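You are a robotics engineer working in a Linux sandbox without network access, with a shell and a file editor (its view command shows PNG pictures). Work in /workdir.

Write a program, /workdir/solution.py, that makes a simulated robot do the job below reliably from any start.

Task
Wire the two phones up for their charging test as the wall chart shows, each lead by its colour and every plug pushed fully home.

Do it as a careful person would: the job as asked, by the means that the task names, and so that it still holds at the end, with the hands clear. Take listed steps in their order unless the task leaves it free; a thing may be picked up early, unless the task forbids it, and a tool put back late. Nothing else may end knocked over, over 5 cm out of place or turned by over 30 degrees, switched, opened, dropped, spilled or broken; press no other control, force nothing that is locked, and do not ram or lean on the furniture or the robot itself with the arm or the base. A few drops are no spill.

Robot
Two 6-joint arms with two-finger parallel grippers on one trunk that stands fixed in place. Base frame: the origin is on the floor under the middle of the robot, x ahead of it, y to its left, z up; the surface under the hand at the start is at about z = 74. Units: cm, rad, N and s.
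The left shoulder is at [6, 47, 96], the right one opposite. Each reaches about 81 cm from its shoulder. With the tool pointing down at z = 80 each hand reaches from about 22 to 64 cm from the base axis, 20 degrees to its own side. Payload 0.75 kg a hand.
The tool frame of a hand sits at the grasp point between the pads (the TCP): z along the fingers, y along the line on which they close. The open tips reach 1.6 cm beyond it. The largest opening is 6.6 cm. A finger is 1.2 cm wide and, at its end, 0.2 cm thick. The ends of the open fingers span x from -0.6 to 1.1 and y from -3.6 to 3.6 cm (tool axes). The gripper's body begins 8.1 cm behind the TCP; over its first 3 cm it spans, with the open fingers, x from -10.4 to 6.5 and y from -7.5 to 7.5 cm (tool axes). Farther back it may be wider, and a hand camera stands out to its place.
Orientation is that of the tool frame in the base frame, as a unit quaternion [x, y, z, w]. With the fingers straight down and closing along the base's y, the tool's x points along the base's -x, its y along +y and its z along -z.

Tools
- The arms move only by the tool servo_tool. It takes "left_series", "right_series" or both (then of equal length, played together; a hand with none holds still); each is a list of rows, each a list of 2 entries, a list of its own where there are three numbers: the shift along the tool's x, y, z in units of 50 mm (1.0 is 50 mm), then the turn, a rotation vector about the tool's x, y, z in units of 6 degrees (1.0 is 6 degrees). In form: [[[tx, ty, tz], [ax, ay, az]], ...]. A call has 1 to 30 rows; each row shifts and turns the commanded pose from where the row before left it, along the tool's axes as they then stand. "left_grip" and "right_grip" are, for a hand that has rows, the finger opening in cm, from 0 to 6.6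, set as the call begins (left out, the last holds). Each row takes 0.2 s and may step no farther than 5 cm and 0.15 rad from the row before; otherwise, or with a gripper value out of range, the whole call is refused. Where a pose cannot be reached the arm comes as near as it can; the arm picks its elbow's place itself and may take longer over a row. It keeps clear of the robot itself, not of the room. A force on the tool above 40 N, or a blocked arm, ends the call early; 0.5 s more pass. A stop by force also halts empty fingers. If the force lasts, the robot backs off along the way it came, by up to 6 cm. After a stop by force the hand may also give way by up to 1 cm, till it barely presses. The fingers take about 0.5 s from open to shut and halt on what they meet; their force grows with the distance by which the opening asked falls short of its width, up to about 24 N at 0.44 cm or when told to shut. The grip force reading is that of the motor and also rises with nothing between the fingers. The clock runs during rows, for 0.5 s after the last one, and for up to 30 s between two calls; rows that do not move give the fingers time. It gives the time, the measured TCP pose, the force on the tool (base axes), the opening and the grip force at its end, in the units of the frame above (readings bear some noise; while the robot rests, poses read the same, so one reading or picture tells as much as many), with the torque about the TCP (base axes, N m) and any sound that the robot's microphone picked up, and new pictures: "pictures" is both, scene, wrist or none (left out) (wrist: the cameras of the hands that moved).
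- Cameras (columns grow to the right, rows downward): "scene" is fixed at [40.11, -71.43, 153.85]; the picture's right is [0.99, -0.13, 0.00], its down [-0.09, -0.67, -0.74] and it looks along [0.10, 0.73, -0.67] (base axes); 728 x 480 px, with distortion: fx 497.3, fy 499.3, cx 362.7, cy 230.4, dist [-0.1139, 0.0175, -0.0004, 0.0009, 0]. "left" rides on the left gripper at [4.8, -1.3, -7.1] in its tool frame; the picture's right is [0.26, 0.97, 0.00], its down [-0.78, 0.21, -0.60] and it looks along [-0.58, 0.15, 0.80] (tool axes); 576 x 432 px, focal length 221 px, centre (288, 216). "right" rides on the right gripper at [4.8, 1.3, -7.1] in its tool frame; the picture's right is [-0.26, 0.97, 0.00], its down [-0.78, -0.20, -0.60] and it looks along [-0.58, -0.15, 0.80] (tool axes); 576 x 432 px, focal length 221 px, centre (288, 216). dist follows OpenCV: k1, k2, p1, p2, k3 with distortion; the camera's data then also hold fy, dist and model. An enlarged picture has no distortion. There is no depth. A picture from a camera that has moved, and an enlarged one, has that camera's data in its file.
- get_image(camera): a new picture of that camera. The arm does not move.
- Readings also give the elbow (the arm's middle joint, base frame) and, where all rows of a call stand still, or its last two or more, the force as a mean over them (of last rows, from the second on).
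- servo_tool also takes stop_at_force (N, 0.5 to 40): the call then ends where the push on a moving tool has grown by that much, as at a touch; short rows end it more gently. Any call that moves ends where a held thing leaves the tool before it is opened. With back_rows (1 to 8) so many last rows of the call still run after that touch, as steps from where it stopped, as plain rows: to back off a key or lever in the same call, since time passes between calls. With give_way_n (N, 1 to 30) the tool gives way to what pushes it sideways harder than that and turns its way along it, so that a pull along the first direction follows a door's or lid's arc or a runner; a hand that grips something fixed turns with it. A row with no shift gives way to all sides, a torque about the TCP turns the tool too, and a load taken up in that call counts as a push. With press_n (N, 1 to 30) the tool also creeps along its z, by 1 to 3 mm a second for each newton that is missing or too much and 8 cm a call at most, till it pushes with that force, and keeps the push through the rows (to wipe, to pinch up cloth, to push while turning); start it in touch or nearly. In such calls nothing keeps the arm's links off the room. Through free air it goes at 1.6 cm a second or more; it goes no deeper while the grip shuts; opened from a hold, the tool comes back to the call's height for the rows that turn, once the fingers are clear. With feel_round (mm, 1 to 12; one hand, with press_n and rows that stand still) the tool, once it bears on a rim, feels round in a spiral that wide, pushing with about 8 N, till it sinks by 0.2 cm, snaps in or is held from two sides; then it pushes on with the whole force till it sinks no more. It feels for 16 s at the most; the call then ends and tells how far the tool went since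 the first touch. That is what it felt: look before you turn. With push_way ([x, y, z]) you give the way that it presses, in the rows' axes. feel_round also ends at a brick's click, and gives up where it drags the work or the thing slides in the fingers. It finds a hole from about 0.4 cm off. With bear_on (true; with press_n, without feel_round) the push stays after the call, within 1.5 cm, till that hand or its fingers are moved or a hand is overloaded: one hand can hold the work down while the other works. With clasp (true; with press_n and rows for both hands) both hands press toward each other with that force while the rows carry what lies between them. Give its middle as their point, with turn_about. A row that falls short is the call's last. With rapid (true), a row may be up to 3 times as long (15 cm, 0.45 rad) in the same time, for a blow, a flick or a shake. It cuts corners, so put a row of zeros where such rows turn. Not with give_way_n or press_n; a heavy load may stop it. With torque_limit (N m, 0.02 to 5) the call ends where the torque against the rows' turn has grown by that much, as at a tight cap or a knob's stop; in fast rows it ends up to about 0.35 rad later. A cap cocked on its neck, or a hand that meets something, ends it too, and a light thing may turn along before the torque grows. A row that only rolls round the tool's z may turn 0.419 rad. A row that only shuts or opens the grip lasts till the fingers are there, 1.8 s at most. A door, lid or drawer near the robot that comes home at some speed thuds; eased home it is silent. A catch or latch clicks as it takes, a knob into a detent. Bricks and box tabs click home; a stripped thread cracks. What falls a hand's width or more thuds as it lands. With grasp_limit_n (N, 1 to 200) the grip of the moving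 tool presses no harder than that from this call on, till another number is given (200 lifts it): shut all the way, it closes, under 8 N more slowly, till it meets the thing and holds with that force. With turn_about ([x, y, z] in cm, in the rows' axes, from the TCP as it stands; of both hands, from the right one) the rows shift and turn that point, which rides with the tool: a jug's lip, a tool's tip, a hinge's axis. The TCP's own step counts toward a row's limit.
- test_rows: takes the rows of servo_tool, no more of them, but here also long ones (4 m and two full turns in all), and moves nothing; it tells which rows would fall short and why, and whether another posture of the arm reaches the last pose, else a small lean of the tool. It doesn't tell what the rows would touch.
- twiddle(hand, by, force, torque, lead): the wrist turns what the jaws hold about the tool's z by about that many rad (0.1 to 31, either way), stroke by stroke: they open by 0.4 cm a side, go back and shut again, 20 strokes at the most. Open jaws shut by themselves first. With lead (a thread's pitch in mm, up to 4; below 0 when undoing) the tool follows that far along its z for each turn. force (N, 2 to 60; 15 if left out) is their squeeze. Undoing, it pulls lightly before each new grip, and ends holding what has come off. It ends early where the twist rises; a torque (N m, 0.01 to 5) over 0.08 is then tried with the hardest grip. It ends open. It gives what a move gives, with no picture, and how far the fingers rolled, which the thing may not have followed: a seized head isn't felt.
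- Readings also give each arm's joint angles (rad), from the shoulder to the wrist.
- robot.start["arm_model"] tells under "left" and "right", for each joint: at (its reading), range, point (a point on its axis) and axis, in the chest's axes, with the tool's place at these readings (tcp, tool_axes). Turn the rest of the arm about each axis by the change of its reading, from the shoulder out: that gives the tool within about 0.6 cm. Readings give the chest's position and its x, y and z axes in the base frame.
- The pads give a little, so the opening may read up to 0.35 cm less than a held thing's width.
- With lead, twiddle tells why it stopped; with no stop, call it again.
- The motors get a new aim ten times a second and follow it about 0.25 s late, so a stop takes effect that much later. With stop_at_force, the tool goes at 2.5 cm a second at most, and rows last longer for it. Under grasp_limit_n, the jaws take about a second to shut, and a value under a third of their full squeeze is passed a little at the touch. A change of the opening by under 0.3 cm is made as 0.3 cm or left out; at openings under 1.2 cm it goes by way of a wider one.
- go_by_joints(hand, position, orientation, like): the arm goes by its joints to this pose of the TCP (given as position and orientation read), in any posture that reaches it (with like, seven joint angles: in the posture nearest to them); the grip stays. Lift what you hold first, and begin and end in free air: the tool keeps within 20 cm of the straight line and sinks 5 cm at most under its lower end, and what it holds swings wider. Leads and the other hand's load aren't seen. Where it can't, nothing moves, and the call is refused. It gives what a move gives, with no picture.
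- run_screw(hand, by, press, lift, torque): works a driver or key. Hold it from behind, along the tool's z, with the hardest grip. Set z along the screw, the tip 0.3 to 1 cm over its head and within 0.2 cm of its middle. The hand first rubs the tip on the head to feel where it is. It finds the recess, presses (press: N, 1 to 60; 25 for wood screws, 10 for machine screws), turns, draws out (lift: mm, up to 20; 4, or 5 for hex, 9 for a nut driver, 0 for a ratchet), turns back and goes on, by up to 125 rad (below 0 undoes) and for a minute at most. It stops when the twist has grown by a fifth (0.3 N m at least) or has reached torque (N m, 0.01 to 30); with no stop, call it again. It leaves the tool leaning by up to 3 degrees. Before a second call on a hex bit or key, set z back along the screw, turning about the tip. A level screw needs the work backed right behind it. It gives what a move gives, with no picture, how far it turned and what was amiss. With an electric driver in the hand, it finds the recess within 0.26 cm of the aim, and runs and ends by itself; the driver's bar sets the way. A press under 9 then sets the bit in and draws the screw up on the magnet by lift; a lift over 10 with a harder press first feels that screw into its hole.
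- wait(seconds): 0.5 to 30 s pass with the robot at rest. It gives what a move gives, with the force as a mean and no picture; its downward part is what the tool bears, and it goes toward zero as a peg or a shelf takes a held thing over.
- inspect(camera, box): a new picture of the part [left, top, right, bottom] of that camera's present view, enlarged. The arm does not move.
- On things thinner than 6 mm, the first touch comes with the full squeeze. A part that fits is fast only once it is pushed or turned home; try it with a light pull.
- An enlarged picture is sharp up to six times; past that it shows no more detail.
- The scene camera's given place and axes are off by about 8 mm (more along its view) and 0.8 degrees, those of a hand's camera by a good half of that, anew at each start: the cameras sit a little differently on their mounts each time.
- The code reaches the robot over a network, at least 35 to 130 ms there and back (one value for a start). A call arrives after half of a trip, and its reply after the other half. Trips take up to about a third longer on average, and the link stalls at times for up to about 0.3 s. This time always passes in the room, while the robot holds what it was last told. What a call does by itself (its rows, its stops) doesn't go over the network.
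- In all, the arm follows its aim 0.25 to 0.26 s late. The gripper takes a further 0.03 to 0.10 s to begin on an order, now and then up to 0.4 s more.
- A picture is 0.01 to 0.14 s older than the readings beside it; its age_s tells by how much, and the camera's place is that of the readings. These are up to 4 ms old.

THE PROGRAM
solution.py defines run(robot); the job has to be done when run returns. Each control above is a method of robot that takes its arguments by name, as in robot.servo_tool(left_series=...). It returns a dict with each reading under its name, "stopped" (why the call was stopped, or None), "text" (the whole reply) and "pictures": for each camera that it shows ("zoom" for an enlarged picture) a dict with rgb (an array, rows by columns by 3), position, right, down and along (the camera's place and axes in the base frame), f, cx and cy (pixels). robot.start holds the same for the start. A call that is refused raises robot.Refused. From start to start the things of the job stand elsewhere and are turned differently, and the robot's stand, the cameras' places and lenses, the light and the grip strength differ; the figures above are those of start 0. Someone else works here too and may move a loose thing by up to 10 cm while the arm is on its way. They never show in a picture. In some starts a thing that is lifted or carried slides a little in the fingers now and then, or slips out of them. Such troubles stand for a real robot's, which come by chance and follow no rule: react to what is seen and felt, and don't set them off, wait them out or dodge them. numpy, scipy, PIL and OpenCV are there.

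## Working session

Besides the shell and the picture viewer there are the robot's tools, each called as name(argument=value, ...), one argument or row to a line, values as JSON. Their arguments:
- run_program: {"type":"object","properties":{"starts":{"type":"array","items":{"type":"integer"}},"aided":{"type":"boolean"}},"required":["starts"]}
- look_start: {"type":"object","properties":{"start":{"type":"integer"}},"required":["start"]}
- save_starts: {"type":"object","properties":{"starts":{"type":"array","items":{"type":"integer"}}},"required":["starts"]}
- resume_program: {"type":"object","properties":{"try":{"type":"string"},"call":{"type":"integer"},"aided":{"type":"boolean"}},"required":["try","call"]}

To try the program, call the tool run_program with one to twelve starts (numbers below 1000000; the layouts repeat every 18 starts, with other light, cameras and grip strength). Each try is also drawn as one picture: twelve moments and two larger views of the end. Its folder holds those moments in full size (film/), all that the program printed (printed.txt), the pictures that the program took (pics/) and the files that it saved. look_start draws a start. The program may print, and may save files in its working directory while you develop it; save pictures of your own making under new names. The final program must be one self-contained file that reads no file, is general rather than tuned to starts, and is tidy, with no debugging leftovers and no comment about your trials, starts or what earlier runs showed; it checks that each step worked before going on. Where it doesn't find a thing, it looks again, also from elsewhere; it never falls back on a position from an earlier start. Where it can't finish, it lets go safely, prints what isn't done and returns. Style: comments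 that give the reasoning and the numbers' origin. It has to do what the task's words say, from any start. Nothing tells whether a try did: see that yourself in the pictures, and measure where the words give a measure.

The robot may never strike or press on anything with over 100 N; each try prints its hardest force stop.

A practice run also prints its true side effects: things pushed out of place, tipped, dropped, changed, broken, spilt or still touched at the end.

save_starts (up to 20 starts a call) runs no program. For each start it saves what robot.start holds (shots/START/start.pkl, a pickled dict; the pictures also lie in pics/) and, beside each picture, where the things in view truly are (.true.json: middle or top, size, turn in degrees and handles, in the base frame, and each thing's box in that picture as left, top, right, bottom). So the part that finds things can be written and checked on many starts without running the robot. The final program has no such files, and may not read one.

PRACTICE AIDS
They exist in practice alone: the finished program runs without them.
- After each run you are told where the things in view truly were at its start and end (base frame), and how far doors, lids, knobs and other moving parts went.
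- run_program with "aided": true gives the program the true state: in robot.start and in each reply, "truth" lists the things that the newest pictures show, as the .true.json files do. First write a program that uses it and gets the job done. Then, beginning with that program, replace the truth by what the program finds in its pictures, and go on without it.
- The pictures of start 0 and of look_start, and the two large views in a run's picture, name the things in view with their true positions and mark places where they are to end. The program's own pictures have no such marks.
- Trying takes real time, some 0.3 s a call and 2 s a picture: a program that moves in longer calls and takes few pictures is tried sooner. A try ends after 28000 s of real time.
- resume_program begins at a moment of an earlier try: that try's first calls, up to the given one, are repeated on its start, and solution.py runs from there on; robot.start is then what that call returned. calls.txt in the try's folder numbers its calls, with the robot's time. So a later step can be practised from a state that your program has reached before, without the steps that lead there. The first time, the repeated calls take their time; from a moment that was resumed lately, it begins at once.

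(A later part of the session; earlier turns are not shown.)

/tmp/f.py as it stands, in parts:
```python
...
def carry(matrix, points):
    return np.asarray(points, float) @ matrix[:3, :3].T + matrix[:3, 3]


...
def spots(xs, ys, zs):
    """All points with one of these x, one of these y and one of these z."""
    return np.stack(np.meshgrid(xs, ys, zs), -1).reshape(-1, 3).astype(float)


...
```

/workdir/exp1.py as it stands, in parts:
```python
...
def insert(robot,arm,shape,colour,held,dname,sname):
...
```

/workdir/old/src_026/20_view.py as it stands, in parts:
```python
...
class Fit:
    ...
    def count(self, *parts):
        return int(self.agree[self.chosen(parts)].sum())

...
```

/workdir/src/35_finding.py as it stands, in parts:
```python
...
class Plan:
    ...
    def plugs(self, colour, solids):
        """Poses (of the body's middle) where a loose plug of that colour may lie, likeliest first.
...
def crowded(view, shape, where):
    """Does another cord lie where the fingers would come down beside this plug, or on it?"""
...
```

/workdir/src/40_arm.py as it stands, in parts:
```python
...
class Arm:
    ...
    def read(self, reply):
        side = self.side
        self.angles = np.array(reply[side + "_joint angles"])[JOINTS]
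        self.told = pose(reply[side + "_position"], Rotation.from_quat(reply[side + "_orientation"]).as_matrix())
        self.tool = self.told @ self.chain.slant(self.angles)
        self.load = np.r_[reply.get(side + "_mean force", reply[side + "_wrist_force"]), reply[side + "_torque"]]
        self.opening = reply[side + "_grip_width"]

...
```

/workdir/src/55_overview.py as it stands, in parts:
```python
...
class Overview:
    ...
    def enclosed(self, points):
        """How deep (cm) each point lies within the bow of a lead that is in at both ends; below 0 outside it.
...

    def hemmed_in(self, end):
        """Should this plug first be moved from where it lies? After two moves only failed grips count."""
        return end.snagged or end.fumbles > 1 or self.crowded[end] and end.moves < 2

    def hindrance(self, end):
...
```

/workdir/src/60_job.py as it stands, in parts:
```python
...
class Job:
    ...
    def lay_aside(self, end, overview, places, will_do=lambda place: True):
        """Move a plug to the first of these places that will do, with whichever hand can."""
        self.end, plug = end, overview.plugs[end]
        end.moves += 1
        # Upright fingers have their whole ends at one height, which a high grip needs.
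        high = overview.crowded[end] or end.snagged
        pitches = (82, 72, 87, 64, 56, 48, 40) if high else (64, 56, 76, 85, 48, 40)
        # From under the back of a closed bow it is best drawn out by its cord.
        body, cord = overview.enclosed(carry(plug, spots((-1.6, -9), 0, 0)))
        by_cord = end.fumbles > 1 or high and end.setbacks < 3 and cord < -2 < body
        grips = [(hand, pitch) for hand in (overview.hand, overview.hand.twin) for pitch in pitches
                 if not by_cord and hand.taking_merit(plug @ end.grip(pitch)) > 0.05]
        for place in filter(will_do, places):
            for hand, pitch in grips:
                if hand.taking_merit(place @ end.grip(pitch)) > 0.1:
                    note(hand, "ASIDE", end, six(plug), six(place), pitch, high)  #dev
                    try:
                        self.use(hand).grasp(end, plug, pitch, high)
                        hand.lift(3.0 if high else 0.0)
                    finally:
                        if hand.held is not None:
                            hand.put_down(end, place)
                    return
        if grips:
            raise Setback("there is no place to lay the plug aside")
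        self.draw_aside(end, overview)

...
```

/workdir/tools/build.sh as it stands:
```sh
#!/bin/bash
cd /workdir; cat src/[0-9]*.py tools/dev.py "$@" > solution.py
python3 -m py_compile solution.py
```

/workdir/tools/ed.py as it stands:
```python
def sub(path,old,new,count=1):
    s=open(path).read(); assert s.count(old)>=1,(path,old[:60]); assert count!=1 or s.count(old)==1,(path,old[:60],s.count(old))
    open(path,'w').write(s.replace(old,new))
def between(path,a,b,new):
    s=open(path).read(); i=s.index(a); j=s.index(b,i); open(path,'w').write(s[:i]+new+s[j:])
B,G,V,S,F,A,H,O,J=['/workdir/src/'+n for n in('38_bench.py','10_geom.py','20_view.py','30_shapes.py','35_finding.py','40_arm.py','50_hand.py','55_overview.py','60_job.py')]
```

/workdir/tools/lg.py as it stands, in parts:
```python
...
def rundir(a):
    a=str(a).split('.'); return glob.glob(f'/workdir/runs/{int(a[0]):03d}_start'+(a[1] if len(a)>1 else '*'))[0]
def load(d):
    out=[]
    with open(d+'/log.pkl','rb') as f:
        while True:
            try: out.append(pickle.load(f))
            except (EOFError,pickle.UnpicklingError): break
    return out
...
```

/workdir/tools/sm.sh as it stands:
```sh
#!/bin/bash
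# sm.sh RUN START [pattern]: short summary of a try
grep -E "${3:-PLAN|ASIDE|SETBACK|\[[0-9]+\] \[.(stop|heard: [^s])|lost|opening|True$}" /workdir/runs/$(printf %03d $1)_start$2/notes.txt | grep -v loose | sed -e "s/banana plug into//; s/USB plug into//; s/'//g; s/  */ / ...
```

resume_program(
  try="053_start10815",
  call=335,
  aided=true,
)

```text
start 10815: the program ran to its end; ended at 1130 s after 348 calls; force stops 0; side effects: none; picture: runs/056_start10815/film.png
truly, at the start (base frame, cm): red lead middle [33.8, -12.0, 74.3]; red banana plug middle [42.3, -2.9, 74.5], turned -62.0 degrees; red banana plug middle [46.1, -9.9, 74.5], turned -62.0 degrees; black lead middle [33.0, 3.5, 74.3]; black banana plug middle [41.7, 12.4, 74.5], turned -63.0 degrees; black banana plug middle [45.4, 5.3, 74.5], turned -63.0 degrees; blue lead middle [28.7, -24.7, 74.2]; blue wide usb plug middle [38.7, -18.0, 74.5], turned -76.0 degrees; blue small usb plug middle [40.7, -25.8, 74.4], turned -76.0 degrees; white lead middle [26.2, -43.9, 74.2]; white wide usb plug middle [33.4, -34.2, 74.5], turned -56.0 degrees; white small usb plug middle [37.9, -40.8, 74.4], turned -56.0 degrees; phone holder middle [57.4, -32.8, 76.3], turned -92.0 degrees; charge meter middle [58.0, -9.5, 78.8], turned -90.0 degrees
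truly, at the end (base frame, cm): red lead middle [42.8, 2.5, 76.0]; red banana plug middle [57.3, 6.5, 78.0], turned -92.0 degrees; red banana plug middle [50.0, -6.5, 78.0], turned -90.0 degrees; black lead middle [43.0, 7.6, 75.9]; black banana plug middle [57.5, 12.5, 78.0], turned -92.0 degrees; black banana plug middle [50.0, -2.0, 78.0], turned -90.0 degrees; blue lead middle [38.6, -27.0, 76.0]; blue wide usb plug middle [49.7, -17.1, 78.0], turned -89.0 degrees; blue small usb plug middle [48.3, -37.9, 78.0], turned -94.0 degrees; white lead middle [38.3, -18.6, 76.1]; white wide usb plug middle [49.7, -12.3, 78.0], turned -90.0 degrees; white small usb plug middle [48.7, -27.0, 78.0], turned -92.0 degrees; phone holder middle [57.4, -32.8, 76.3], turned -92.0 degrees
```

```bash
cd /workdir && bash tools/sm.sh 56 10815 'PLAN|ASIDE|DRAW|SETBACK|\[[0-9]+\] \[.(stop|heard: [^s])|lost|opening|True$'; n=$(grep DRAW runs/056_start10815/notes.txt | head -1 | cut -d' ' -f1); python3 tools/lg.py 56.10815 4 0.55 $((n-1))-$((n+32)); python3 - $n <<'E'
import sys; sys.path.insert(0,'/workdir/tools')
from lg import *
L=load(rundir('56')); k=int(sys.argv[1])
for n,name,kw,d in L[k:k+16]:
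    if name=='servo_tool': print(n,len(kw.get('left_series',[])),kw.get('left_grip'),d['left_position'],d['left_wrist_force'],d['left_grip_width'],d['stopped'])
E
```

```text
0 L RESUMED [ 39.32 10.29 104.02] [ -22.7 -175.5 0.8] [ 39.53 10.22 103.89] [ -23.1 -175.5 0.6] [ 28.16 -37.85 104.03] [ 0. 179.6 
4 L PLAN black meter MINUS 0.69 left 64 -15 0.83
14 L opening 1.13
16 L SETBACK black meter MINUS a cord is caught in the fingers
34 R ASIDE white wide meter OUT A [ 34.51 -33.44 74.48] [ 0. 0. 34.3] [ 42. -21. 74.48] [0. 0. 0.4] 82 True
53 R PLAN white wide meter OUT A 0.83 right 52 0 0.83
131 R push 13 [0.41 0.08 0.17] [-5.92 3.93 -3.69] True
151 R ASIDE white small holder white phone [ 38.64 -40.17 74.41] [ 0. 0. -68.6] [ 38. -42. 74.41] [ 0. 0. -1.1] 64 False
171 R PLAN blue small holder blue phone 0.57 right 76 0 0.57
205 R push 15 [0.53 0.02 0. ] [-9.54 0.76 -3.42] True
215 R PLAN white small holder white phone 0.93 right 52 0 0.93
244 R push 13 [0.52 0.04 0.12] [-11.37 0.17 0.91] True
253 L DRAW black meter MINUS [37.47 0.19 74.55] [ 0. 0. -65.4] [-7.2 0. 1.21] [ 0. 146. 0.] [np.float32(0.0), 0.5, 0.5]
266 L PLAN black meter MINUS 0.74 left 46 -30 0.84
305 L push 15 [ 1.4 -0.05 0.06] [-11.79 -2.32 -2.14] True
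254 14 2.9000000000000004 [33.23, 9.04, 83.92] [1.1, 0.7, 0.9] 2.89 None
256 11 None [33.94, 6.36, 77.84] [-2.0, 2.3, 3.1] 2.89 None
257 10 None [34.32, 6.43, 75.51] [-2.6, 5.7, 7.2] 2.85 None
258 5 0.0 [34.21, 6.27, 75.5] [-3.4, 4.2, 7.5] 0.23 None
259 3 None [34.27, 6.19, 75.57] [-0.5, 0.0, -0.4] 0.23 None
260 10 None [30.5, 10.86, 76.2] [2.8, -3.1, -3.2] 0.23 None
261 3 3.5 [30.36, 10.85, 76.24] [4.0, -3.3, -1.5] 3.55 None
262 7 None [28.84, 13.77, 81.6] [1.7, -3.6, -2.6] 3.55 None
263 7 None [28.06, 14.32, 93.13] [0.4, 0.8, -2.9] 3.55 None
264 16 6.6 [39.76, 9.97, 103.68] [-5.3, 5.6, -2.8] 6.59 None
267 23 2.9000000000000004 [32.53, 10.59, 83.02] [0.2, -0.5, 2.4] 2.89 None
```

View /workdir/view/a.png

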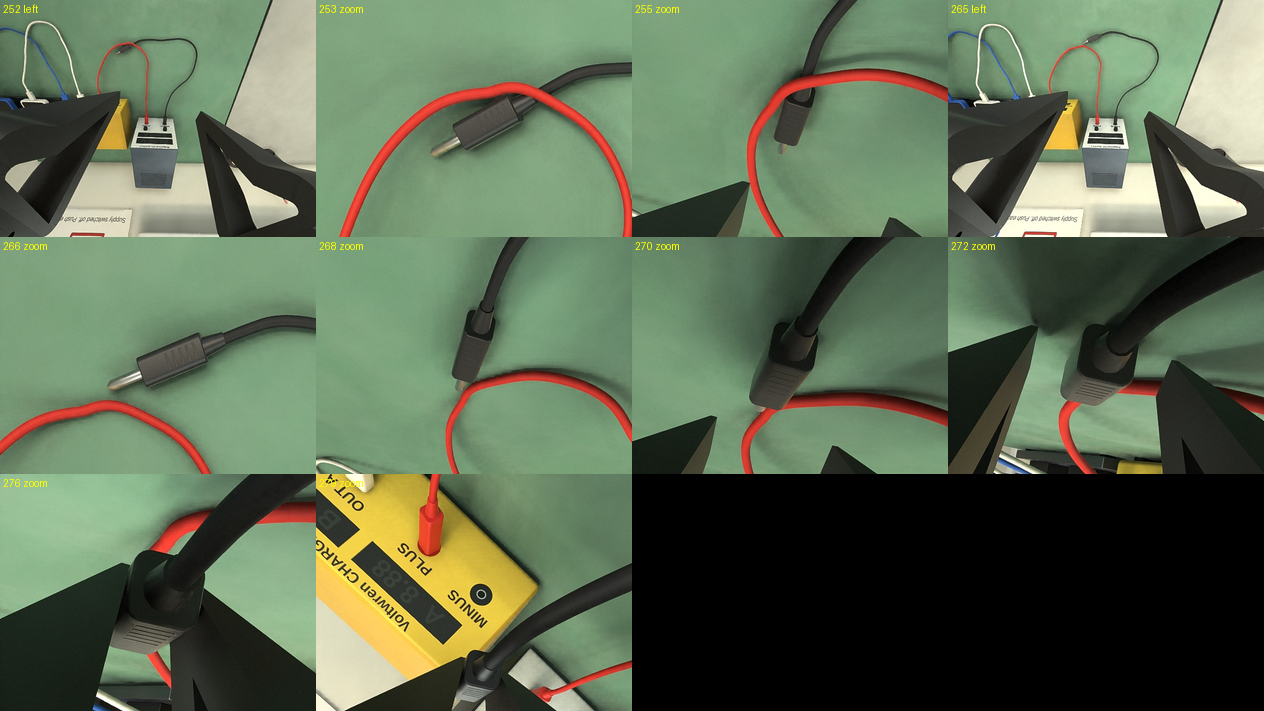

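```bash
cd /workdir && awk '$1>=53 && $1<=131' runs/056_start10815/notes.txt | grep -E "SWEEP|MISS|push" | cut -c1-130; cat > /tmp/e3.py <<'E'
exec(open('tools/ed.py').read())
sub(O,'''    def hemmed_in(self, end):
        """Should this plug first be moved from where it lies? After two moves only failed grips count."""
        return end.snagged or end.fumbles > 1 or self.crowded[end] and end.moves < 2
''','''    def under_bow(self, end):
        """Does this plug lie in the back of a closed bow, with its cord to be had outside?"""
        body, cord = self.enclosed(carry(self.plugs[end], spots((-1.6, -9), 0, 0)))
        return cord < -2 < body

    def hemmed_in(self, end):
        """Should this plug first be moved from where it lies? After a few moves only failed grips count."""
        return end.snagged or end.fumbles > 1 or self.crowded[end] and end.moves < (5 if self.under_bow(end) else 2)
''')
sub(J,'''        # From under the back of a closed bow it is best drawn out by its cord.
        body, cord = overview.enclosed(carry(plug, spots((-1.6, -9), 0, 0)))
        by_cord = end.fumbles > 1 or high and end.setbacks < 3 and cord < -2 < body
''','''        by_cord = end.fumbles > 1 or high and end.setbacks < 3 and overview.under_bow(end)
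''')
E
python3 /tmp/e3.py; bash tools/build.sh
```

```text
79 R SWEEP 0 [ 0.85 -0.53] [-0.11 -0.03 -0.3 ] [-8.29 -2.27  2.58]
81 R push 7 [-0.08  0.04 -0.26] [-6.98 -0.06 -1.07] slid -0.03
83 R push 10 [-0.08  0.01 -0.24] [-11.17  -0.21  -0.67] slid -0.02
83 R MISS 
98 R SWEEP 0.1 [ 0.86 -0.51] [-0.05  0.04 -0.17] [-8.43 -2.82  2.48]
100 R push 7 [-0.05  0.05 -0.17] [-8.23 -0.3  -0.19] slid 0.03
102 R push 10 [-0.04  0.06 -0.16] [-11.07   0.94  -2.08] slid 0.02
102 R MISS 
113 R SWEEP -0.1 [ 0.86 -0.51] [-0.1   0.1  -0.35] [-8.39 -2.56  2.18]
113 R MISS 
124 R SWEEP 0.19 [ 0.86 -0.51] [0.13 0.06 0.15] [-11.18  -6.33   6.35]
126 R push 7 [0.25 0.03 0.17] [-5.35  2.35  2.18] slid -0.01
128 R push 10 [0.36 0.04 0.13] [-8.99  1.12  0.96] slid -0.01
130 R push 11.5 [0.41 0.08 0.17] [-9.99  1.35  1.94] slid 0.02
131 R push 13 [0.41 0.08 0.17] [-5.92  3.93 -3.69] True
```

run_program(
  starts=[10815,10804,10809,1811,2711,12600,12601,12602,12603,12605,12606,12607],
  aided=true,
)

```text
start 10815: the program ran to its end; ended at 1087 s after 659 calls; force stops 0; side effects: none; picture: runs/057_start10815/film.png
truly, at the start (base frame, cm): red lead middle [33.8, -12.0, 74.3]; red banana plug middle [42.3, -2.9, 74.5], turned -62.0 degrees; red banana plug middle [46.1, -9.9, 74.5], turned -62.0 degrees; black lead middle [33.0, 3.5, 74.3]; black banana plug middle [41.7, 12.4, 74.5], turned -63.0 degrees; black banana plug middle [45.4, 5.3, 74.5], turned -63.0 degrees; blue lead middle [28.7, -24.7, 74.2]; blue wide usb plug middle [38.7, -18.0, 74.5], turned -76.0 degrees; blue small usb plug middle [40.7, -25.8, 74.4], turned -76.0 degrees; white lead middle [26.2, -43.9, 74.2]; white wide usb plug middle [33.4, -34.2, 74.5], turned -56.0 degrees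; white small usb plug middle [37.9, -40.8, 74.4], turned -56.0 degrees; phone holder middle [57.4, -32.8, 76.3], turned -92.0 degrees; charge meter middle [58.0, -9.5, 78.8], turned -90.0 degrees
truly, at the end (base frame, cm): red lead middle [42.7, 2.3, 76.1]; red banana plug middle [57.3, 6.5, 78.0], turned -92.0 degrees; red banana plug middle [50.0, -6.5, 78.0], turned -90.0 degrees; black lead middle [43.0, 7.5, 76.0]; black banana plug middle [57.5, 12.5, 78.0], turned -92.0 degrees; black banana plug middle [50.0, -2.0, 78.0], turned -90.0 degrees; blue lead middle [38.6, -27.0, 76.0]; blue wide usb plug middle [49.7, -17.1, 78.0], turned -89.0 degrees; blue small usb plug middle [48.2, -37.9, 78.0], turned -94.0 degrees; white lead middle [38.3, -18.7, 76.1]; white small usb plug middle [48.6, -27.0, 78.0], turned -91.0 degrees; phone holder middle [57.4, -32.8, 76.3], turned -92.0 degrees

start 10804: the program ran to its end; ended at 892 s after 590 calls; force stops 0; side effects: none; picture: runs/057_start10804/film.png
truly, at the start (base frame, cm): red lead middle [32.7, 2.5, 74.3]; red banana plug middle [44.2, 7.4, 74.5], turned -86.0 degrees; red banana plug middle [44.8, -0.6, 74.5], turned -86.0 degrees; black lead middle [27.1, 24.6, 74.3]; black banana plug middle [39.6, 24.0, 74.5], turned -112.0 degrees; black banana plug middle [36.6, 16.5, 74.5], turned -112.0 degrees; blue lead middle [30.3, -2.7, 74.3]; blue wide usb plug middle [40.9, 3.3, 74.5], turned -80.0 degrees; blue small usb plug middle [42.3, -4.6, 74.4], turned -80.0 degrees; white lead middle [28.9, -18.2, 74.2]; white wide usb plug middle [40.3, -14.3, 74.5], turned -91.0 degrees; white small usb plug middle [40.3, -22.3, 74.4], turned -91.0 degrees; bench supply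 middle [60.8, 31.3, 81.5], turned -83.0 degrees; charge meter middle [59.8, 11.3, 78.8], turned -86.0 degrees
truly, at the end (base frame, cm): red lead middle [39.6, 19.7, 76.1]; red banana plug middle [50.6, 27.1, 78.0], turned -83.0 degrees; red banana plug middle [51.6, 13.8, 78.0], turned -86.0 degrees; black lead middle [39.3, 24.7, 76.0]; black banana plug middle [49.9, 33.1, 78.0], turned -83.0 degrees; black banana plug middle [51.3, 18.3, 78.0], turned -86.0 degrees; blue lead middle [44.2, -9.4, 76.0]; blue wide usb plug middle [51.9, 3.2, 78.0], turned -83.0 degrees; blue small usb plug middle [56.2, -19.4, 78.0], turned -86.0 degrees; white lead middle [42.8, -1.7, 76.1]; white wide usb plug middle [51.6, 8.0, 78.0], turned -85.0 degrees; white small usb plug middle [55.3, -8.4, 78.0], turned -86.0 degrees; bench supply middle [60.8, 31.3, 81.5], turned -83.0 degrees

start 10809: the program ran to its end; ended at 763 s after 503 calls; force stops 0; side effects: none; picture: runs/057_start10809/film.png
truly, at the start (base frame, cm): red lead middle [34.3, 10.0, 74.3]; red banana plug middle [46.5, 12.7, 74.5], turned -96.0 degrees; red banana plug middle [45.7, 4.7, 74.5], turned -96.0 degrees; black lead middle [25.3, 27.8, 74.3]; black banana plug middle [36.1, 34.1, 74.5], turned -78.0 degrees; black banana plug middle [37.7, 26.3, 74.5], turned -78.0 degrees; blue lead middle [27.2, -0.2, 74.2]; blue wide usb plug middle [39.1, 2.3, 74.5], turned -98.0 degrees; blue small usb plug middle [38.0, -5.6, 74.4], turned -98.0 degrees; white lead middle [28.0, -18.9, 74.2]; white wide usb plug middle [38.7, -13.4, 74.5], turned -82.0 degrees; white small usb plug middle [39.9, -21.4, 74.4], turned -82.0 degrees; charge meter middle [59.3, 11.1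, 78.8], turned -89.0 degrees
truly, at the end (base frame, cm): red lead middle [43.8, 20.0, 78.7]; red banana plug middle [56.9, 26.6, 78.0], turned -79.0 degrees; red banana plug middle [51.2, 13.9, 78.0], turned -89.0 degrees; black lead middle [42.2, 26.3, 76.0]; black banana plug middle [55.7, 32.5, 78.0], turned -79.0 degrees; black banana plug middle [51.1, 18.4, 78.0], turned -89.0 degrees; blue lead middle [43.7, -8.7, 76.0]; blue wide usb plug middle [51.1, 3.4, 78.0], turned -88.0 degrees; blue small usb plug middle [56.1, -19.2, 78.0], turned -94.0 degrees; white lead middle [43.4, -1.4, 76.1]; white wide usb plug middle [51.0, 8.1, 78.0], turned -89.0 degrees; white small usb plug middle [56.9, -8.2, 78.0], turned -94.0 degrees

start 1811: the program ran to its end; ended at 736 s after 481 calls; force stops 0; side effects: none; picture: runs/057_start1811/film.png
truly, at the start (base frame, cm): red lead middle [32.4, 0.4, 74.3]; red banana plug middle [43.8, 5.5, 74.5], turned -85.0 degrees; red banana plug middle [44.5, -2.5, 74.5], turned -85.0 degrees; black lead middle [31.1, 18.6, 74.3]; black banana plug middle [42.4, 23.7, 74.5], turned -84.0 degrees; black banana plug middle [43.2, 15.7, 74.5], turned -84.0 degrees; blue lead middle [30.5, -18.1, 74.2]; blue wide usb plug middle [37.2, -8.1, 74.5], turned -53.0 degrees; blue small usb plug middle [42.0, -14.5, 74.4], turned -53.0 degrees; white lead middle [31.0, -29.6, 74.2]; white wide usb plug middle [42.4, -25.6, 74.5], turned -90.0 degrees; white small usb plug middle [42.4, -33.6, 74.4], turned -90.0 degrees; charge meter middle [57.5, -0.8, 78.8], turned -87.0 degrees; bench supply middle [60.6, 22.0, 81.5], turned -70.0 degrees; phone holder middle [61.4, -24.4, 76.3], turned -89.0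 degrees
truly, at the end (base frame, cm): red lead middle [39.2, 7.9, 76.1]; red banana plug middle [51.7, 15.5, 78.0], turned -70.0 degrees; red banana plug middle [49.3, 1.7, 78.0], turned -87.0 degrees; black lead middle [38.1, 12.3, 76.1]; black banana plug middle [49.6, 21.1, 78.0], turned -69.0 degrees; black banana plug middle [49.1, 6.2, 78.0], turned -87.0 degrees; blue lead middle [40.9, -20.2, 76.0]; blue wide usb plug middle [49.7, -8.8, 78.0], turned -86.0 degrees; blue small usb plug middle [52.6, -30.0, 78.0], turned -91.0 degrees; white lead middle [40.1, -12.2, 76.1]; white wide usb plug middle [49.4, -4.1, 78.0], turned -85.0 degrees; white small usb plug middle [52.5, -19.1, 78.0], turned -89.0 degrees; bench supply middle [60.6, 22.0, 81.5], turned -70.0 degrees

start 2711: the program ran to its end; ended at 720 s after 472 calls; force stops 0; side effects: none; picture: runs/057_start2711/film.png
truly, at the start (base frame, cm): red lead middle [32.4, 0.4, 74.3]; red banana plug middle [43.8, 5.5, 74.5], turned -85.0 degrees; red banana plug middle [44.5, -2.5, 74.5], turned -85.0 degrees; black lead middle [31.1, 18.5, 74.3]; black banana plug middle [42.4, 23.7, 74.5], turned -84.0 degrees; black banana plug middle [43.2, 15.7, 74.5], turned -84.0 degrees; blue lead middle [30.5, -18.1, 74.2]; blue wide usb plug middle [37.2, -8.1, 74.5], turned -53.0 degrees; blue small usb plug middle [42.0, -14.5, 74.4], turned -53.0 degrees; white lead middle [31.0, -29.6, 74.2]; white wide usb plug middle [42.4, -25.6, 74.5], turned -90.0 degrees; white small usb plug middle [42.4, -33.6, 74.4], turned -90.0 degrees; bench supply middle [60.6, 22.0, 81.5], turned -70.0 degrees; charge meter middle [57.5, -0.8, 78.8], turned -87.0 degrees
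truly, at the end (base frame, cm): red lead middle [39.2, 7.9, 76.1]; red banana plug middle [51.7, 15.5, 78.0], turned -70.0 degrees; red banana plug middle [49.3, 1.7, 78.0], turned -87.0 degrees; black lead middle [38.1, 12.3, 76.1]; black banana plug middle [49.6, 21.1, 78.0], turned -70.0 degrees; black banana plug middle [49.1, 6.2, 78.0], turned -87.0 degrees; blue lead middle [40.9, -20.2, 76.0]; blue wide usb plug middle [49.7, -8.8, 78.0], turned -86.0 degrees; blue small usb plug middle [52.5, -30.0, 78.0], turned -91.0 degrees; white lead middle [40.1, -12.1, 76.1]; white wide usb plug middle [49.4, -4.1, 78.0], turned -87.0 degrees; white small usb plug middle [52.4, -19.1, 78.0], turned -89.0 degrees; bench supply middle [60.6, 22.0, 81.5], turned -70.0 degrees

start 12600: the program ran to its end; ended at 831 s after 543 calls; force stops 0; side effects: none; picture: runs/057_start12600/film.png
truly, at the start (base frame, cm): red lead middle [30.4, 6.1, 74.3]; red banana plug middle [41.2, 12.4, 74.5], turned -79.0 degrees; red banana plug middle [42.8, 4.6, 74.5], turned -79.0 degrees; black lead middle [30.4, 30.5, 74.3]; black banana plug middle [42.8, 31.3, 74.5], turned -105.0 degrees; black banana plug middle [40.7, 23.6, 74.5], turned -105.0 degrees; blue lead middle [27.3, -7.1, 74.2]; blue wide usb plug middle [38.7, -3.1, 74.5], turned -90.0 degrees; blue small usb plug middle [38.8, -11.1, 74.4], turned -90.0 degrees; white lead middle [34.9, -19.7, 74.2]; white wide usb plug middle [46.7, -22.2, 74.5], turned -121.0 degrees; white small usb plug middle [42.6, -29.0, 74.4], turned -121.0 degrees; bench supply middle [60.4, 25.4, 81.5], turned -92.0 degrees; charge meter middle [58.0, 5.5, 78.8], turned -90.0 degrees; phone holder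 middle [61.3, -17.6, 76.3], turned -89.0 degrees
truly, at the end (base frame, cm): red lead middle [38.4, 15.6, 76.1]; red banana plug middle [49.7, 22.8, 78.0], turned -92.0 degrees; red banana plug middle [50.0, 8.5, 78.0], turned -90.0 degrees; black lead middle [38.7, 21.2, 76.0]; black banana plug middle [49.9, 28.8, 78.0], turned -92.0 degrees; black banana plug middle [50.0, 13.0, 78.0], turned -90.0 degrees; blue lead middle [40.9, -13.4, 76.0]; blue wide usb plug middle [49.6, -2.1, 78.0], turned -88.0 degrees; blue small usb plug middle [52.5, -23.2, 78.0], turned -90.0 degrees; white lead middle [40.1, -5.2, 76.1]; white wide usb plug middle [49.7, 2.7, 78.0], turned -90.0 degrees; white small usb plug middle [52.3, -12.3, 78.0], turned -89.0 degrees; bench supply middle [60.4, 25.4, 81.5], turned -92.0 degrees

start 12601: the program ran to its end; ended at 853 s after 549 calls; force stops 0; side effects: none; picture: runs/057_start12601/film.png
truly, at the start (base frame, cm): red lead middle [31.0, 0.8, 74.3]; red banana plug middle [41.2, 8.0, 74.5], turned -73.0 degrees; red banana plug middle [43.5, 0.4, 74.5], turned -73.0 degrees; black lead middle [25.8, 20.2, 74.3]; black banana plug middle [35.0, 28.6, 74.5], turned -66.0 degrees; black banana plug middle [38.2, 21.2, 74.5], turned -66.0 degrees; blue lead middle [25.7, -2.7, 74.3]; blue wide usb plug middle [37.0, 1.7, 74.5], turned -88.0 degrees; blue small usb plug middle [37.2, -6.3, 74.4], turned -88.0 degrees; white lead middle [32.2, -18.4, 74.2]; white wide usb plug middle [42.9, -12.8, 74.5], turned -82.0 degrees; white small usb plug middle [44.1, -20.7, 74.4], turned -82.0 degrees; charge meter middle [59.7, 4.8, 78.8], turned -94.0 degrees; phone holder middle [62.2, -19.0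, 76.3], turned -85.0 degrees; bench supply middle [62.1, 24.9, 81.5], turned -83.0 degrees
truly, at the end (base frame, cm): red lead middle [40.3, 14.4, 76.0]; red banana plug middle [51.9, 20.7, 78.0], turned -83.0 degrees; red banana plug middle [51.8, 8.3, 78.0], turned -94.0 degrees; black lead middle [40.2, 19.1, 76.2]; black banana plug middle [51.2, 26.6, 78.0], turned -83.0 degrees; black banana plug middle [52.1, 12.8, 78.0], turned -94.0 degrees; blue lead middle [42.6, -14.2, 76.0]; blue wide usb plug middle [50.9, -2.2, 78.0], turned -93.0 degrees; blue small usb plug middle [53.9, -25.2, 78.0], turned -87.0 degrees; white lead middle [41.5, -5.7, 76.0]; white wide usb plug middle [51.2, 2.5, 78.0], turned -93.0 degrees; white small usb plug middle [52.9, -14.4, 78.0], turned -85.0 degrees; bench supply middle [62.1, 24.9, 81.5], turned -83.0 degrees

start 12602: the program ran to its end; ended at 1006 s after 642 calls; force stops 0; side effects: none; picture: runs/057_start12602/film.png
truly, at the start (base frame, cm): red lead middle [29.6, 0.0, 74.3]; red banana plug middle [41.8, -2.6, 74.5], turned -121.0 degrees; red banana plug middle [37.7, -9.5, 74.5], turned -121.0 degrees; black lead middle [34.0, 10.6, 74.3]; black banana plug middle [46.4, 11.9, 74.5], turned -103.0 degrees; black banana plug middle [44.7, 4.1, 74.5], turned -103.0 degrees; blue lead middle [27.1, -17.4, 74.2]; blue wide usb plug middle [39.0, -15.1, 74.5], turned -99.0 degrees; blue small usb plug middle [37.8, -23.0, 74.4], turned -99.0 degrees; white lead middle [30.0, -33.2, 74.2]; white wide usb plug middle [41.6, -29.6, 74.5], turned -92.0 degrees; white small usb plug middle [41.3, -37.6, 74.4], turned -92.0 degrees; charge meter middle [58.0, -9.5, 78.8],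 turned -90.0 degrees; bench supply middle [63.8, 11.0, 81.5], turned -77.0 degrees; phone holder middle [61.3, -33.0, 76.3], turned -98.0 degrees
truly, at the end (base frame, cm): red lead middle [40.7, 0.5, 76.3]; red banana plug middle [54.1, 5.7, 78.0], turned -77.0 degrees; red banana plug middle [50.0, -6.5, 78.0], turned -91.0 degrees; black lead middle [40.0, 4.8, 76.0]; black banana plug middle [52.8, 11.5, 78.0], turned -77.0 degrees; black banana plug middle [50.0, -2.0, 78.0], turned -91.0 degrees; blue lead middle [40.3, -27.1, 75.9]; blue small usb plug middle [51.7, -37.2, 78.0], turned -98.0 degrees; white lead middle [40.6, -19.7, 76.1]; white small usb plug middle [53.3, -26.3, 78.0], turned -98.0 degrees; phone holder middle [61.3, -33.0, 76.3], turned -98.0 degrees

start 12603: the program ran to its end; ended at 811 s after 528 calls; force stops 0; side effects: none; picture: runs/057_start12603/film.png
truly, at the start (base frame, cm): red lead middle [32.9, 20.5, 74.3]; red banana plug middle [45.3, 21.3, 74.5], turned -105.0 degrees; red banana plug middle [43.2, 13.6, 74.5], turned -105.0 degrees; black lead middle [26.1, 30.7, 74.3]; black banana plug middle [38.0, 34.4, 74.5], turned -91.0 degrees; black banana plug middle [37.8, 26.4, 74.5], turned -91.0 degrees; blue lead middle [31.0, -5.9, 74.2]; blue wide usb plug middle [42.4, -1.9, 74.5], turned -90.0 degrees; blue small usb plug middle [42.4, -9.9, 74.4], turned -90.0 degrees; white lead middle [28.3, -17.2, 74.2]; white wide usb plug middle [40.0, -14.4, 74.5], turned -96.0 degrees; white small usb plug middle [39.2, -22.4, 74.4], turned -96.0 degrees; phone holder middle [58.5, -14.9, 76.3], turned -86.0 degrees; charge meter middle [60.5, 9.2, 78.8], turned -88.0 degrees;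 bench supply middle [61.8, 30.6, 81.5], turned -83.0 degrees
truly, at the end (base frame, cm): red lead middle [40.6, 18.3, 76.0]; red banana plug middle [51.6, 26.3, 78.0], turned -83.0 degrees; red banana plug middle [52.3, 11.9, 78.0], turned -88.0 degrees; black lead middle [40.3, 23.4, 76.2]; black banana plug middle [50.9, 32.2, 78.0], turned -83.0 degrees; black banana plug middle [52.2, 16.4, 78.0], turned -88.0 degrees; blue lead middle [41.2, -9.6, 76.0]; blue wide usb plug middle [52.4, 1.3, 78.0], turned -87.0 degrees; blue small usb plug middle [49.9, -21.0, 78.0], turned -88.0 degrees; white lead middle [40.4, -0.3, 76.0]; white wide usb plug middle [52.2, 6.0, 78.0], turned -87.0 degrees; white small usb plug middle [49.3, -10.0, 78.0], turned -86.0 degrees; bench supply middle [61.8, 30.6, 81.5], turned -83.0 degrees

start 12605: the program ran to its end; ended at 803 s after 510 calls; force stops 0; side effects: none; picture: runs/057_start12605/film.png
truly, at the start (base frame, cm): red lead middle [28.8, 14.0, 74.3]; red banana plug middle [39.1, 21.0, 74.5], turned -75.0 degrees; red banana plug middle [41.2, 13.3, 74.5], turned -75.0 degrees; black lead middle [33.6, 30.5, 74.3]; black banana plug middle [44.6, 36.4, 74.5], turned -80.0 degrees; black banana plug middle [46.0, 28.6, 74.5], turned -80.0 degrees; blue lead middle [32.0, -8.5, 74.2]; blue wide usb plug middle [41.5, -1.0, 74.5], turned -71.0 degrees; blue small usb plug middle [44.1, -8.4, 74.4], turned -73.0 degrees; white lead middle [30.0, -14.2, 74.4]; white wide usb plug middle [41.9, -13.3, 74.5], turned -102.0 degrees; white small usb plug middle [40.4, -20.3, 74.4], turned -102.0 degrees; phone holder middle [58.1, -13.3, 76.3], turned -91.0 degrees; charge meter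 middle [58.0, 10.5, 78.8], turned -90.0 degrees; bench supply middle [66.0, 31.8, 81.5], turned -72.0 degrees
truly, at the end (base frame, cm): red lead middle [42.5, 20.6, 76.0]; red banana plug middle [56.9, 25.7, 78.0], turned -72.0 degrees; red banana plug middle [50.0, 13.5, 78.0], turned -90.0 degrees; black lead middle [41.3, 25.1, 76.1]; black banana plug middle [55.0, 31.4, 78.0], turned -72.0 degrees; black banana plug middle [50.0, 18.0, 78.0], turned -90.0 degrees; blue lead middle [39.2, -7.8, 76.0]; blue wide usb plug middle [49.6, 2.9, 78.0], turned -88.0 degrees; blue small usb plug middle [49.2, -18.6, 78.0], turned -92.0 degrees; white lead middle [38.7, 0.7, 76.1]; white wide usb plug middle [49.7, 7.7, 78.0], turned -90.0 degrees; white small usb plug middle [49.3, -7.7, 78.1], turned -90.0 degrees; bench supply middle [66.0, 31.8, 81.5], turned -72.0 degrees

start 12606: the program ran to its end; ended at 1453 s after 925 calls; force stops 0; side effects: none; picture: runs/057_start12606/film.png
truly, at the start (base frame, cm): red lead middle [31.5, -3.6, 74.3]; red banana plug middle [41.5, 5.6, 74.5], turned -62.0 degrees; red banana plug middle [42.5, -2.0, 74.6], turned -56.0 degrees; black lead middle [36.0, 22.8, 74.3]; black banana plug middle [46.5, 29.5, 74.5], turned -76.0 degrees; black banana plug middle [48.4, 21.7, 74.5], turned -76.0 degrees; blue lead middle [31.6, -8.0, 74.3]; blue wide usb plug middle [44.6, -8.5, 74.5], turned -105.0 degrees; blue small usb plug middle [40.2, -14.7, 74.4], turned -105.0 degrees; white lead middle [28.6, -32.8, 74.2]; white wide usb plug middle [37.7, -24.8, 74.5], turned -68.0 degrees; white small usb plug middle [40.7, -32.3, 74.4], turned -68.0 degrees; charge meter middle [58.0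, 0.5, 78.8], turned -90.0 degrees; phone holder middle [57.7, -25.0, 76.3], turned -90.0 degrees; bench supply middle [67.1, 19.1, 81.5], turned -93.0 degrees
truly, at the end (base frame, cm): red lead middle [42.2, 12.3, 76.0]; red banana plug middle [56.4, 16.8, 78.0], turned -93.0 degrees; red banana plug middle [50.0, 3.5, 78.0], turned -90.0 degrees; black lead middle [42.5, 17.3, 76.0]; black banana plug middle [56.8, 22.7, 78.0], turned -93.0 degrees; black banana plug middle [50.0, 8.0, 78.0], turned -90.0 degrees; blue lead middle [39.3, -18.5, 76.0]; blue wide usb plug middle [49.6, -7.0, 78.0], turned -89.0 degrees; blue small usb plug middle [48.7, -30.4, 78.0], turned -92.0 degrees; white lead middle [38.7, -9.9, 76.0]; white wide usb plug middle [49.6, -2.3, 78.0], turned -90.0 degrees; white small usb plug middle [48.8, -19.5, 78.0], turned -90.0 degrees; phone holder middle [57.7, -25.0, 76.3], turned -90.0 degrees

start 12607: the program ran to its end; ended at 824 s after 519 calls; force stops 0; side effects: none; picture: runs/057_start12607/film.png
truly, at the start (base frame, cm): red lead middle [32.0, -6.8, 74.3]; red banana plug middle [43.3, -1.8, 74.5], turned -90.0 degrees; red banana plug middle [44.3, -9.8, 74.5], turned -84.0 degrees; black lead middle [30.2, 11.9, 74.3]; black banana plug middle [42.4, 14.3, 74.5], turned -98.0 degrees; black banana plug middle [41.4, 6.4, 74.5], turned -98.0 degrees; blue lead middle [25.8, -8.0, 74.3]; blue wide usb plug middle [38.1, -7.2, 74.5], turned -106.0 degrees; blue small usb plug middle [35.6, -14.7, 74.4], turned -102.0 degrees; white lead middle [30.9, -25.1, 74.2]; white wide usb plug middle [42.9, -23.6, 74.5], turned -102.0 degrees; white small usb plug middle [41.3, -31.4, 74.4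], turned -102.0 degrees; bench supply middle [60.5, 14.5, 81.5], turned -92.0 degrees; charge meter middle [58.1, -4.5, 78.8], turned -87.0 degrees; phone holder middle [57.5, -29.4, 76.3], turned -92.0 degrees
truly, at the end (base frame, cm): red lead middle [38.4, 4.7, 76.3]; red banana plug middle [49.8, 11.9, 78.0], turned -92.0 degrees; red banana plug middle [49.9, -1.9, 78.0], turned -87.0 degrees; black lead middle [38.6, 10.5, 76.0]; black banana plug middle [50.0, 17.9, 78.0], turned -92.0 degrees; black banana plug middle [49.6, 2.6, 78.0], turned -87.0 degrees; blue lead middle [39.2, -23.1, 76.0]; blue wide usb plug middle [50.2, -12.4, 78.0], turned -86.0 degrees; blue small usb plug middle [48.4, -34.6, 78.0], turned -94.0 degrees; white lead middle [38.6, -14.9, 76.1]; white wide usb plug middle [49.9, -7.7, 78.0], turned -87.0 degrees; white small usb plug middle [48.8, -23.7, 78.0], turned -92.0 degrees; phone holder middle [57.5, -29.4, 76.3], turned -92.0 degrees
```

```bash
cd /workdir && for s in 10815 10804 1811 2711 12600 12601 12602 12603 12605 12607; do echo "== $s"; bash tools/sm.sh 57 $s 'DRAW|SETBACK|\[[0-9]+\] \[.(stop|heard: [^s])|lost|opening' | grep -v RESUMED; done; for s in 10809 12606; do echo "== $s"; bash tools/sm.sh 57 $s 'PLAN|ASIDE|DRAW|SETBACK|\[[0-9]+\] \[.(stop|heard: [^s])|lost|opening|True$'; done
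```

```text
== 10815
321 L opening 0.23
323 L SETBACK red supply PLUS the fingers have missed the plug
390 L DRAW black meter MINUS [36.66 -1.45 74.55] [ 0. 0. -81.] [-9.2 0. 1.21] [ 0. 146. 0.] [np.float32(0.0), np.float32(0.3118678
== 10804
== 1811
== 2711
== 12600
== 12601
== 12602
 [459] [stopped in row 1 (right hand): the held thing left the tool; the commanded pose is now the measured one]
464 L SETBACK blue small holder blue phone the plug has slid too far in the fingers
== 12603
== 12605
== 12607
== 10809
66 L PLAN red supply PLUS 0.73 left 40 0 0.73
99 L push 15 [ 1.49 -0. -0.08] [-6.96 -3.38 -2.54] True
111 L PLAN red meter PLUS 0.83 left 64 0 0.88
153 L push 14 [ 1.44 0.03 -0. ] [-11.52 -1.47 0.28] True
170 L PLAN black supply MINUS 0.73 left 52 0 0.95
201 L push 14 [ 1.36 0.02 -0.19] [-6.73 -2.11 -0.94] True
219 R PLAN blue wide meter OUT B 0.77 left 46 0 0.77
255 L push 14 [0.53 0.02 0.03] [-7.35 -7.43 -2.16] True
270 R PLAN white wide meter OUT A 0.0 None 0 0 0.97
270 R ASIDE white wide meter OUT A [ 40. -14.02 74.48] [0. 0. 7.5] [38. 1. 74.48] [0. 0. 0.8] 64 False
292 R PLAN white wide meter OUT A 0.8 left 58 0 0.97
329 L push 14 [0.66 0.08 0.03] [-10.29 -3.22 0.96] True
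343 R PLAN blue small holder blue phone 0.88 right 58 0 0.97
376 R push 13 [ 0.44 -0.01 -0.02] [-8.56 2.25 0.13] True
385 R PLAN white small holder white phone 0.88 right 52 0 0.88
413 R push 13 [0.41 0.03 0.04] [-6.48 5.49 -1.77] True
422 L PLAN black meter MINUS 0.73 left 52 0 0.8
460 L push 14 [ 1.3 0.01 -0.08] [-6.2 -3.08 -3.39] True
== 12606
56 R ASIDE red meter PLUS [43.09 -1.27 74.55] [ 0. 0. 34.3] [ 40. -12. 74.55] [0. 0. 0.4] 64 False
92 R ASIDE blue wide meter OUT B [43.98 -8.43 74.48] [ 0. 0. -16.2] [ 45. -15. 74.48] [0. 0. 0.4] 64 False
123 L PLAN red supply PLUS 0.84 left 52 0 0.95
156 L push 15 [ 1.47 -0.02 -0.06] [-9.59 -2.98 0.12] True
168 L PLAN red meter PLUS 0.75 left 40 0 0.92
205 L push 14 [ 1.21 -0.01 -0. ] [-7.39 -3.52 -1.97] True
220 L PLAN black meter MINUS 0.91 left 58 0 0.91
257 L push 14 [ 1.22 -0.04 0.01] [-7.48 -3.81 -2.17] True
270 L PLAN black supply MINUS 0.8 left 40 0 0.8
370 L SETBACK black supply MINUS the plug does not go in
389 R PLAN blue wide meter OUT B 0.91 right 58 0 0.91
425 R push 14 [0.71 0.03 0.07] [-13.14 0.95 1.03] True
438 R PLAN white wide meter OUT A 0.53 right 52 0 0.79
471 R push 13 [0.38 0.07 0.09] [-6.03 7.57 -0.6 ] True
489 L PLAN black supply MINUS 0.8 left 40 0 0.8
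504 L SETBACK black supply MINUS another cord lies across the plug
521 R ASIDE white small holder white phone [ 41.33 -29.92 74.41] [ 0. 0. -61.8] [ 41. -34. 74.41] [0. 0. 1.] 64 False
544 R ASIDE white small holder white phone [ 41.17 -34.31 74.41] [ 0. 0. -57.1] [ 38. -35. 74.41] [0. 0. 1.] 64 False
563 R PLAN blue small holder blue phone 0.88 right 46 0 0.88
592 R push 13 [0.43 0.02 0.04] [-6.39 1.58 -3.54] True
600 R PLAN white small holder white phone 0.98 right 58 0 0.97
628 R push 13 [ 0.42 0.09 -0.02] [-6.8 2.05 -2.52] True
637 L ASIDE black supply MINUS [45.29 25.76 74.55] [ 0. 0. 34.4] [43. 28. 74.55] [ 0. 0. -3.1] 82 True
653 L PLAN black supply MINUS 0.8 left 40 0 0.8
797 L SETBACK black supply MINUS the plug does not go in
807 L PLAN black supply MINUS 0.8 left 40 0 0.8
885 L push 20 [ 1.4 0.02 -0.19] [-13.72 -1.92 -1.12] True
```

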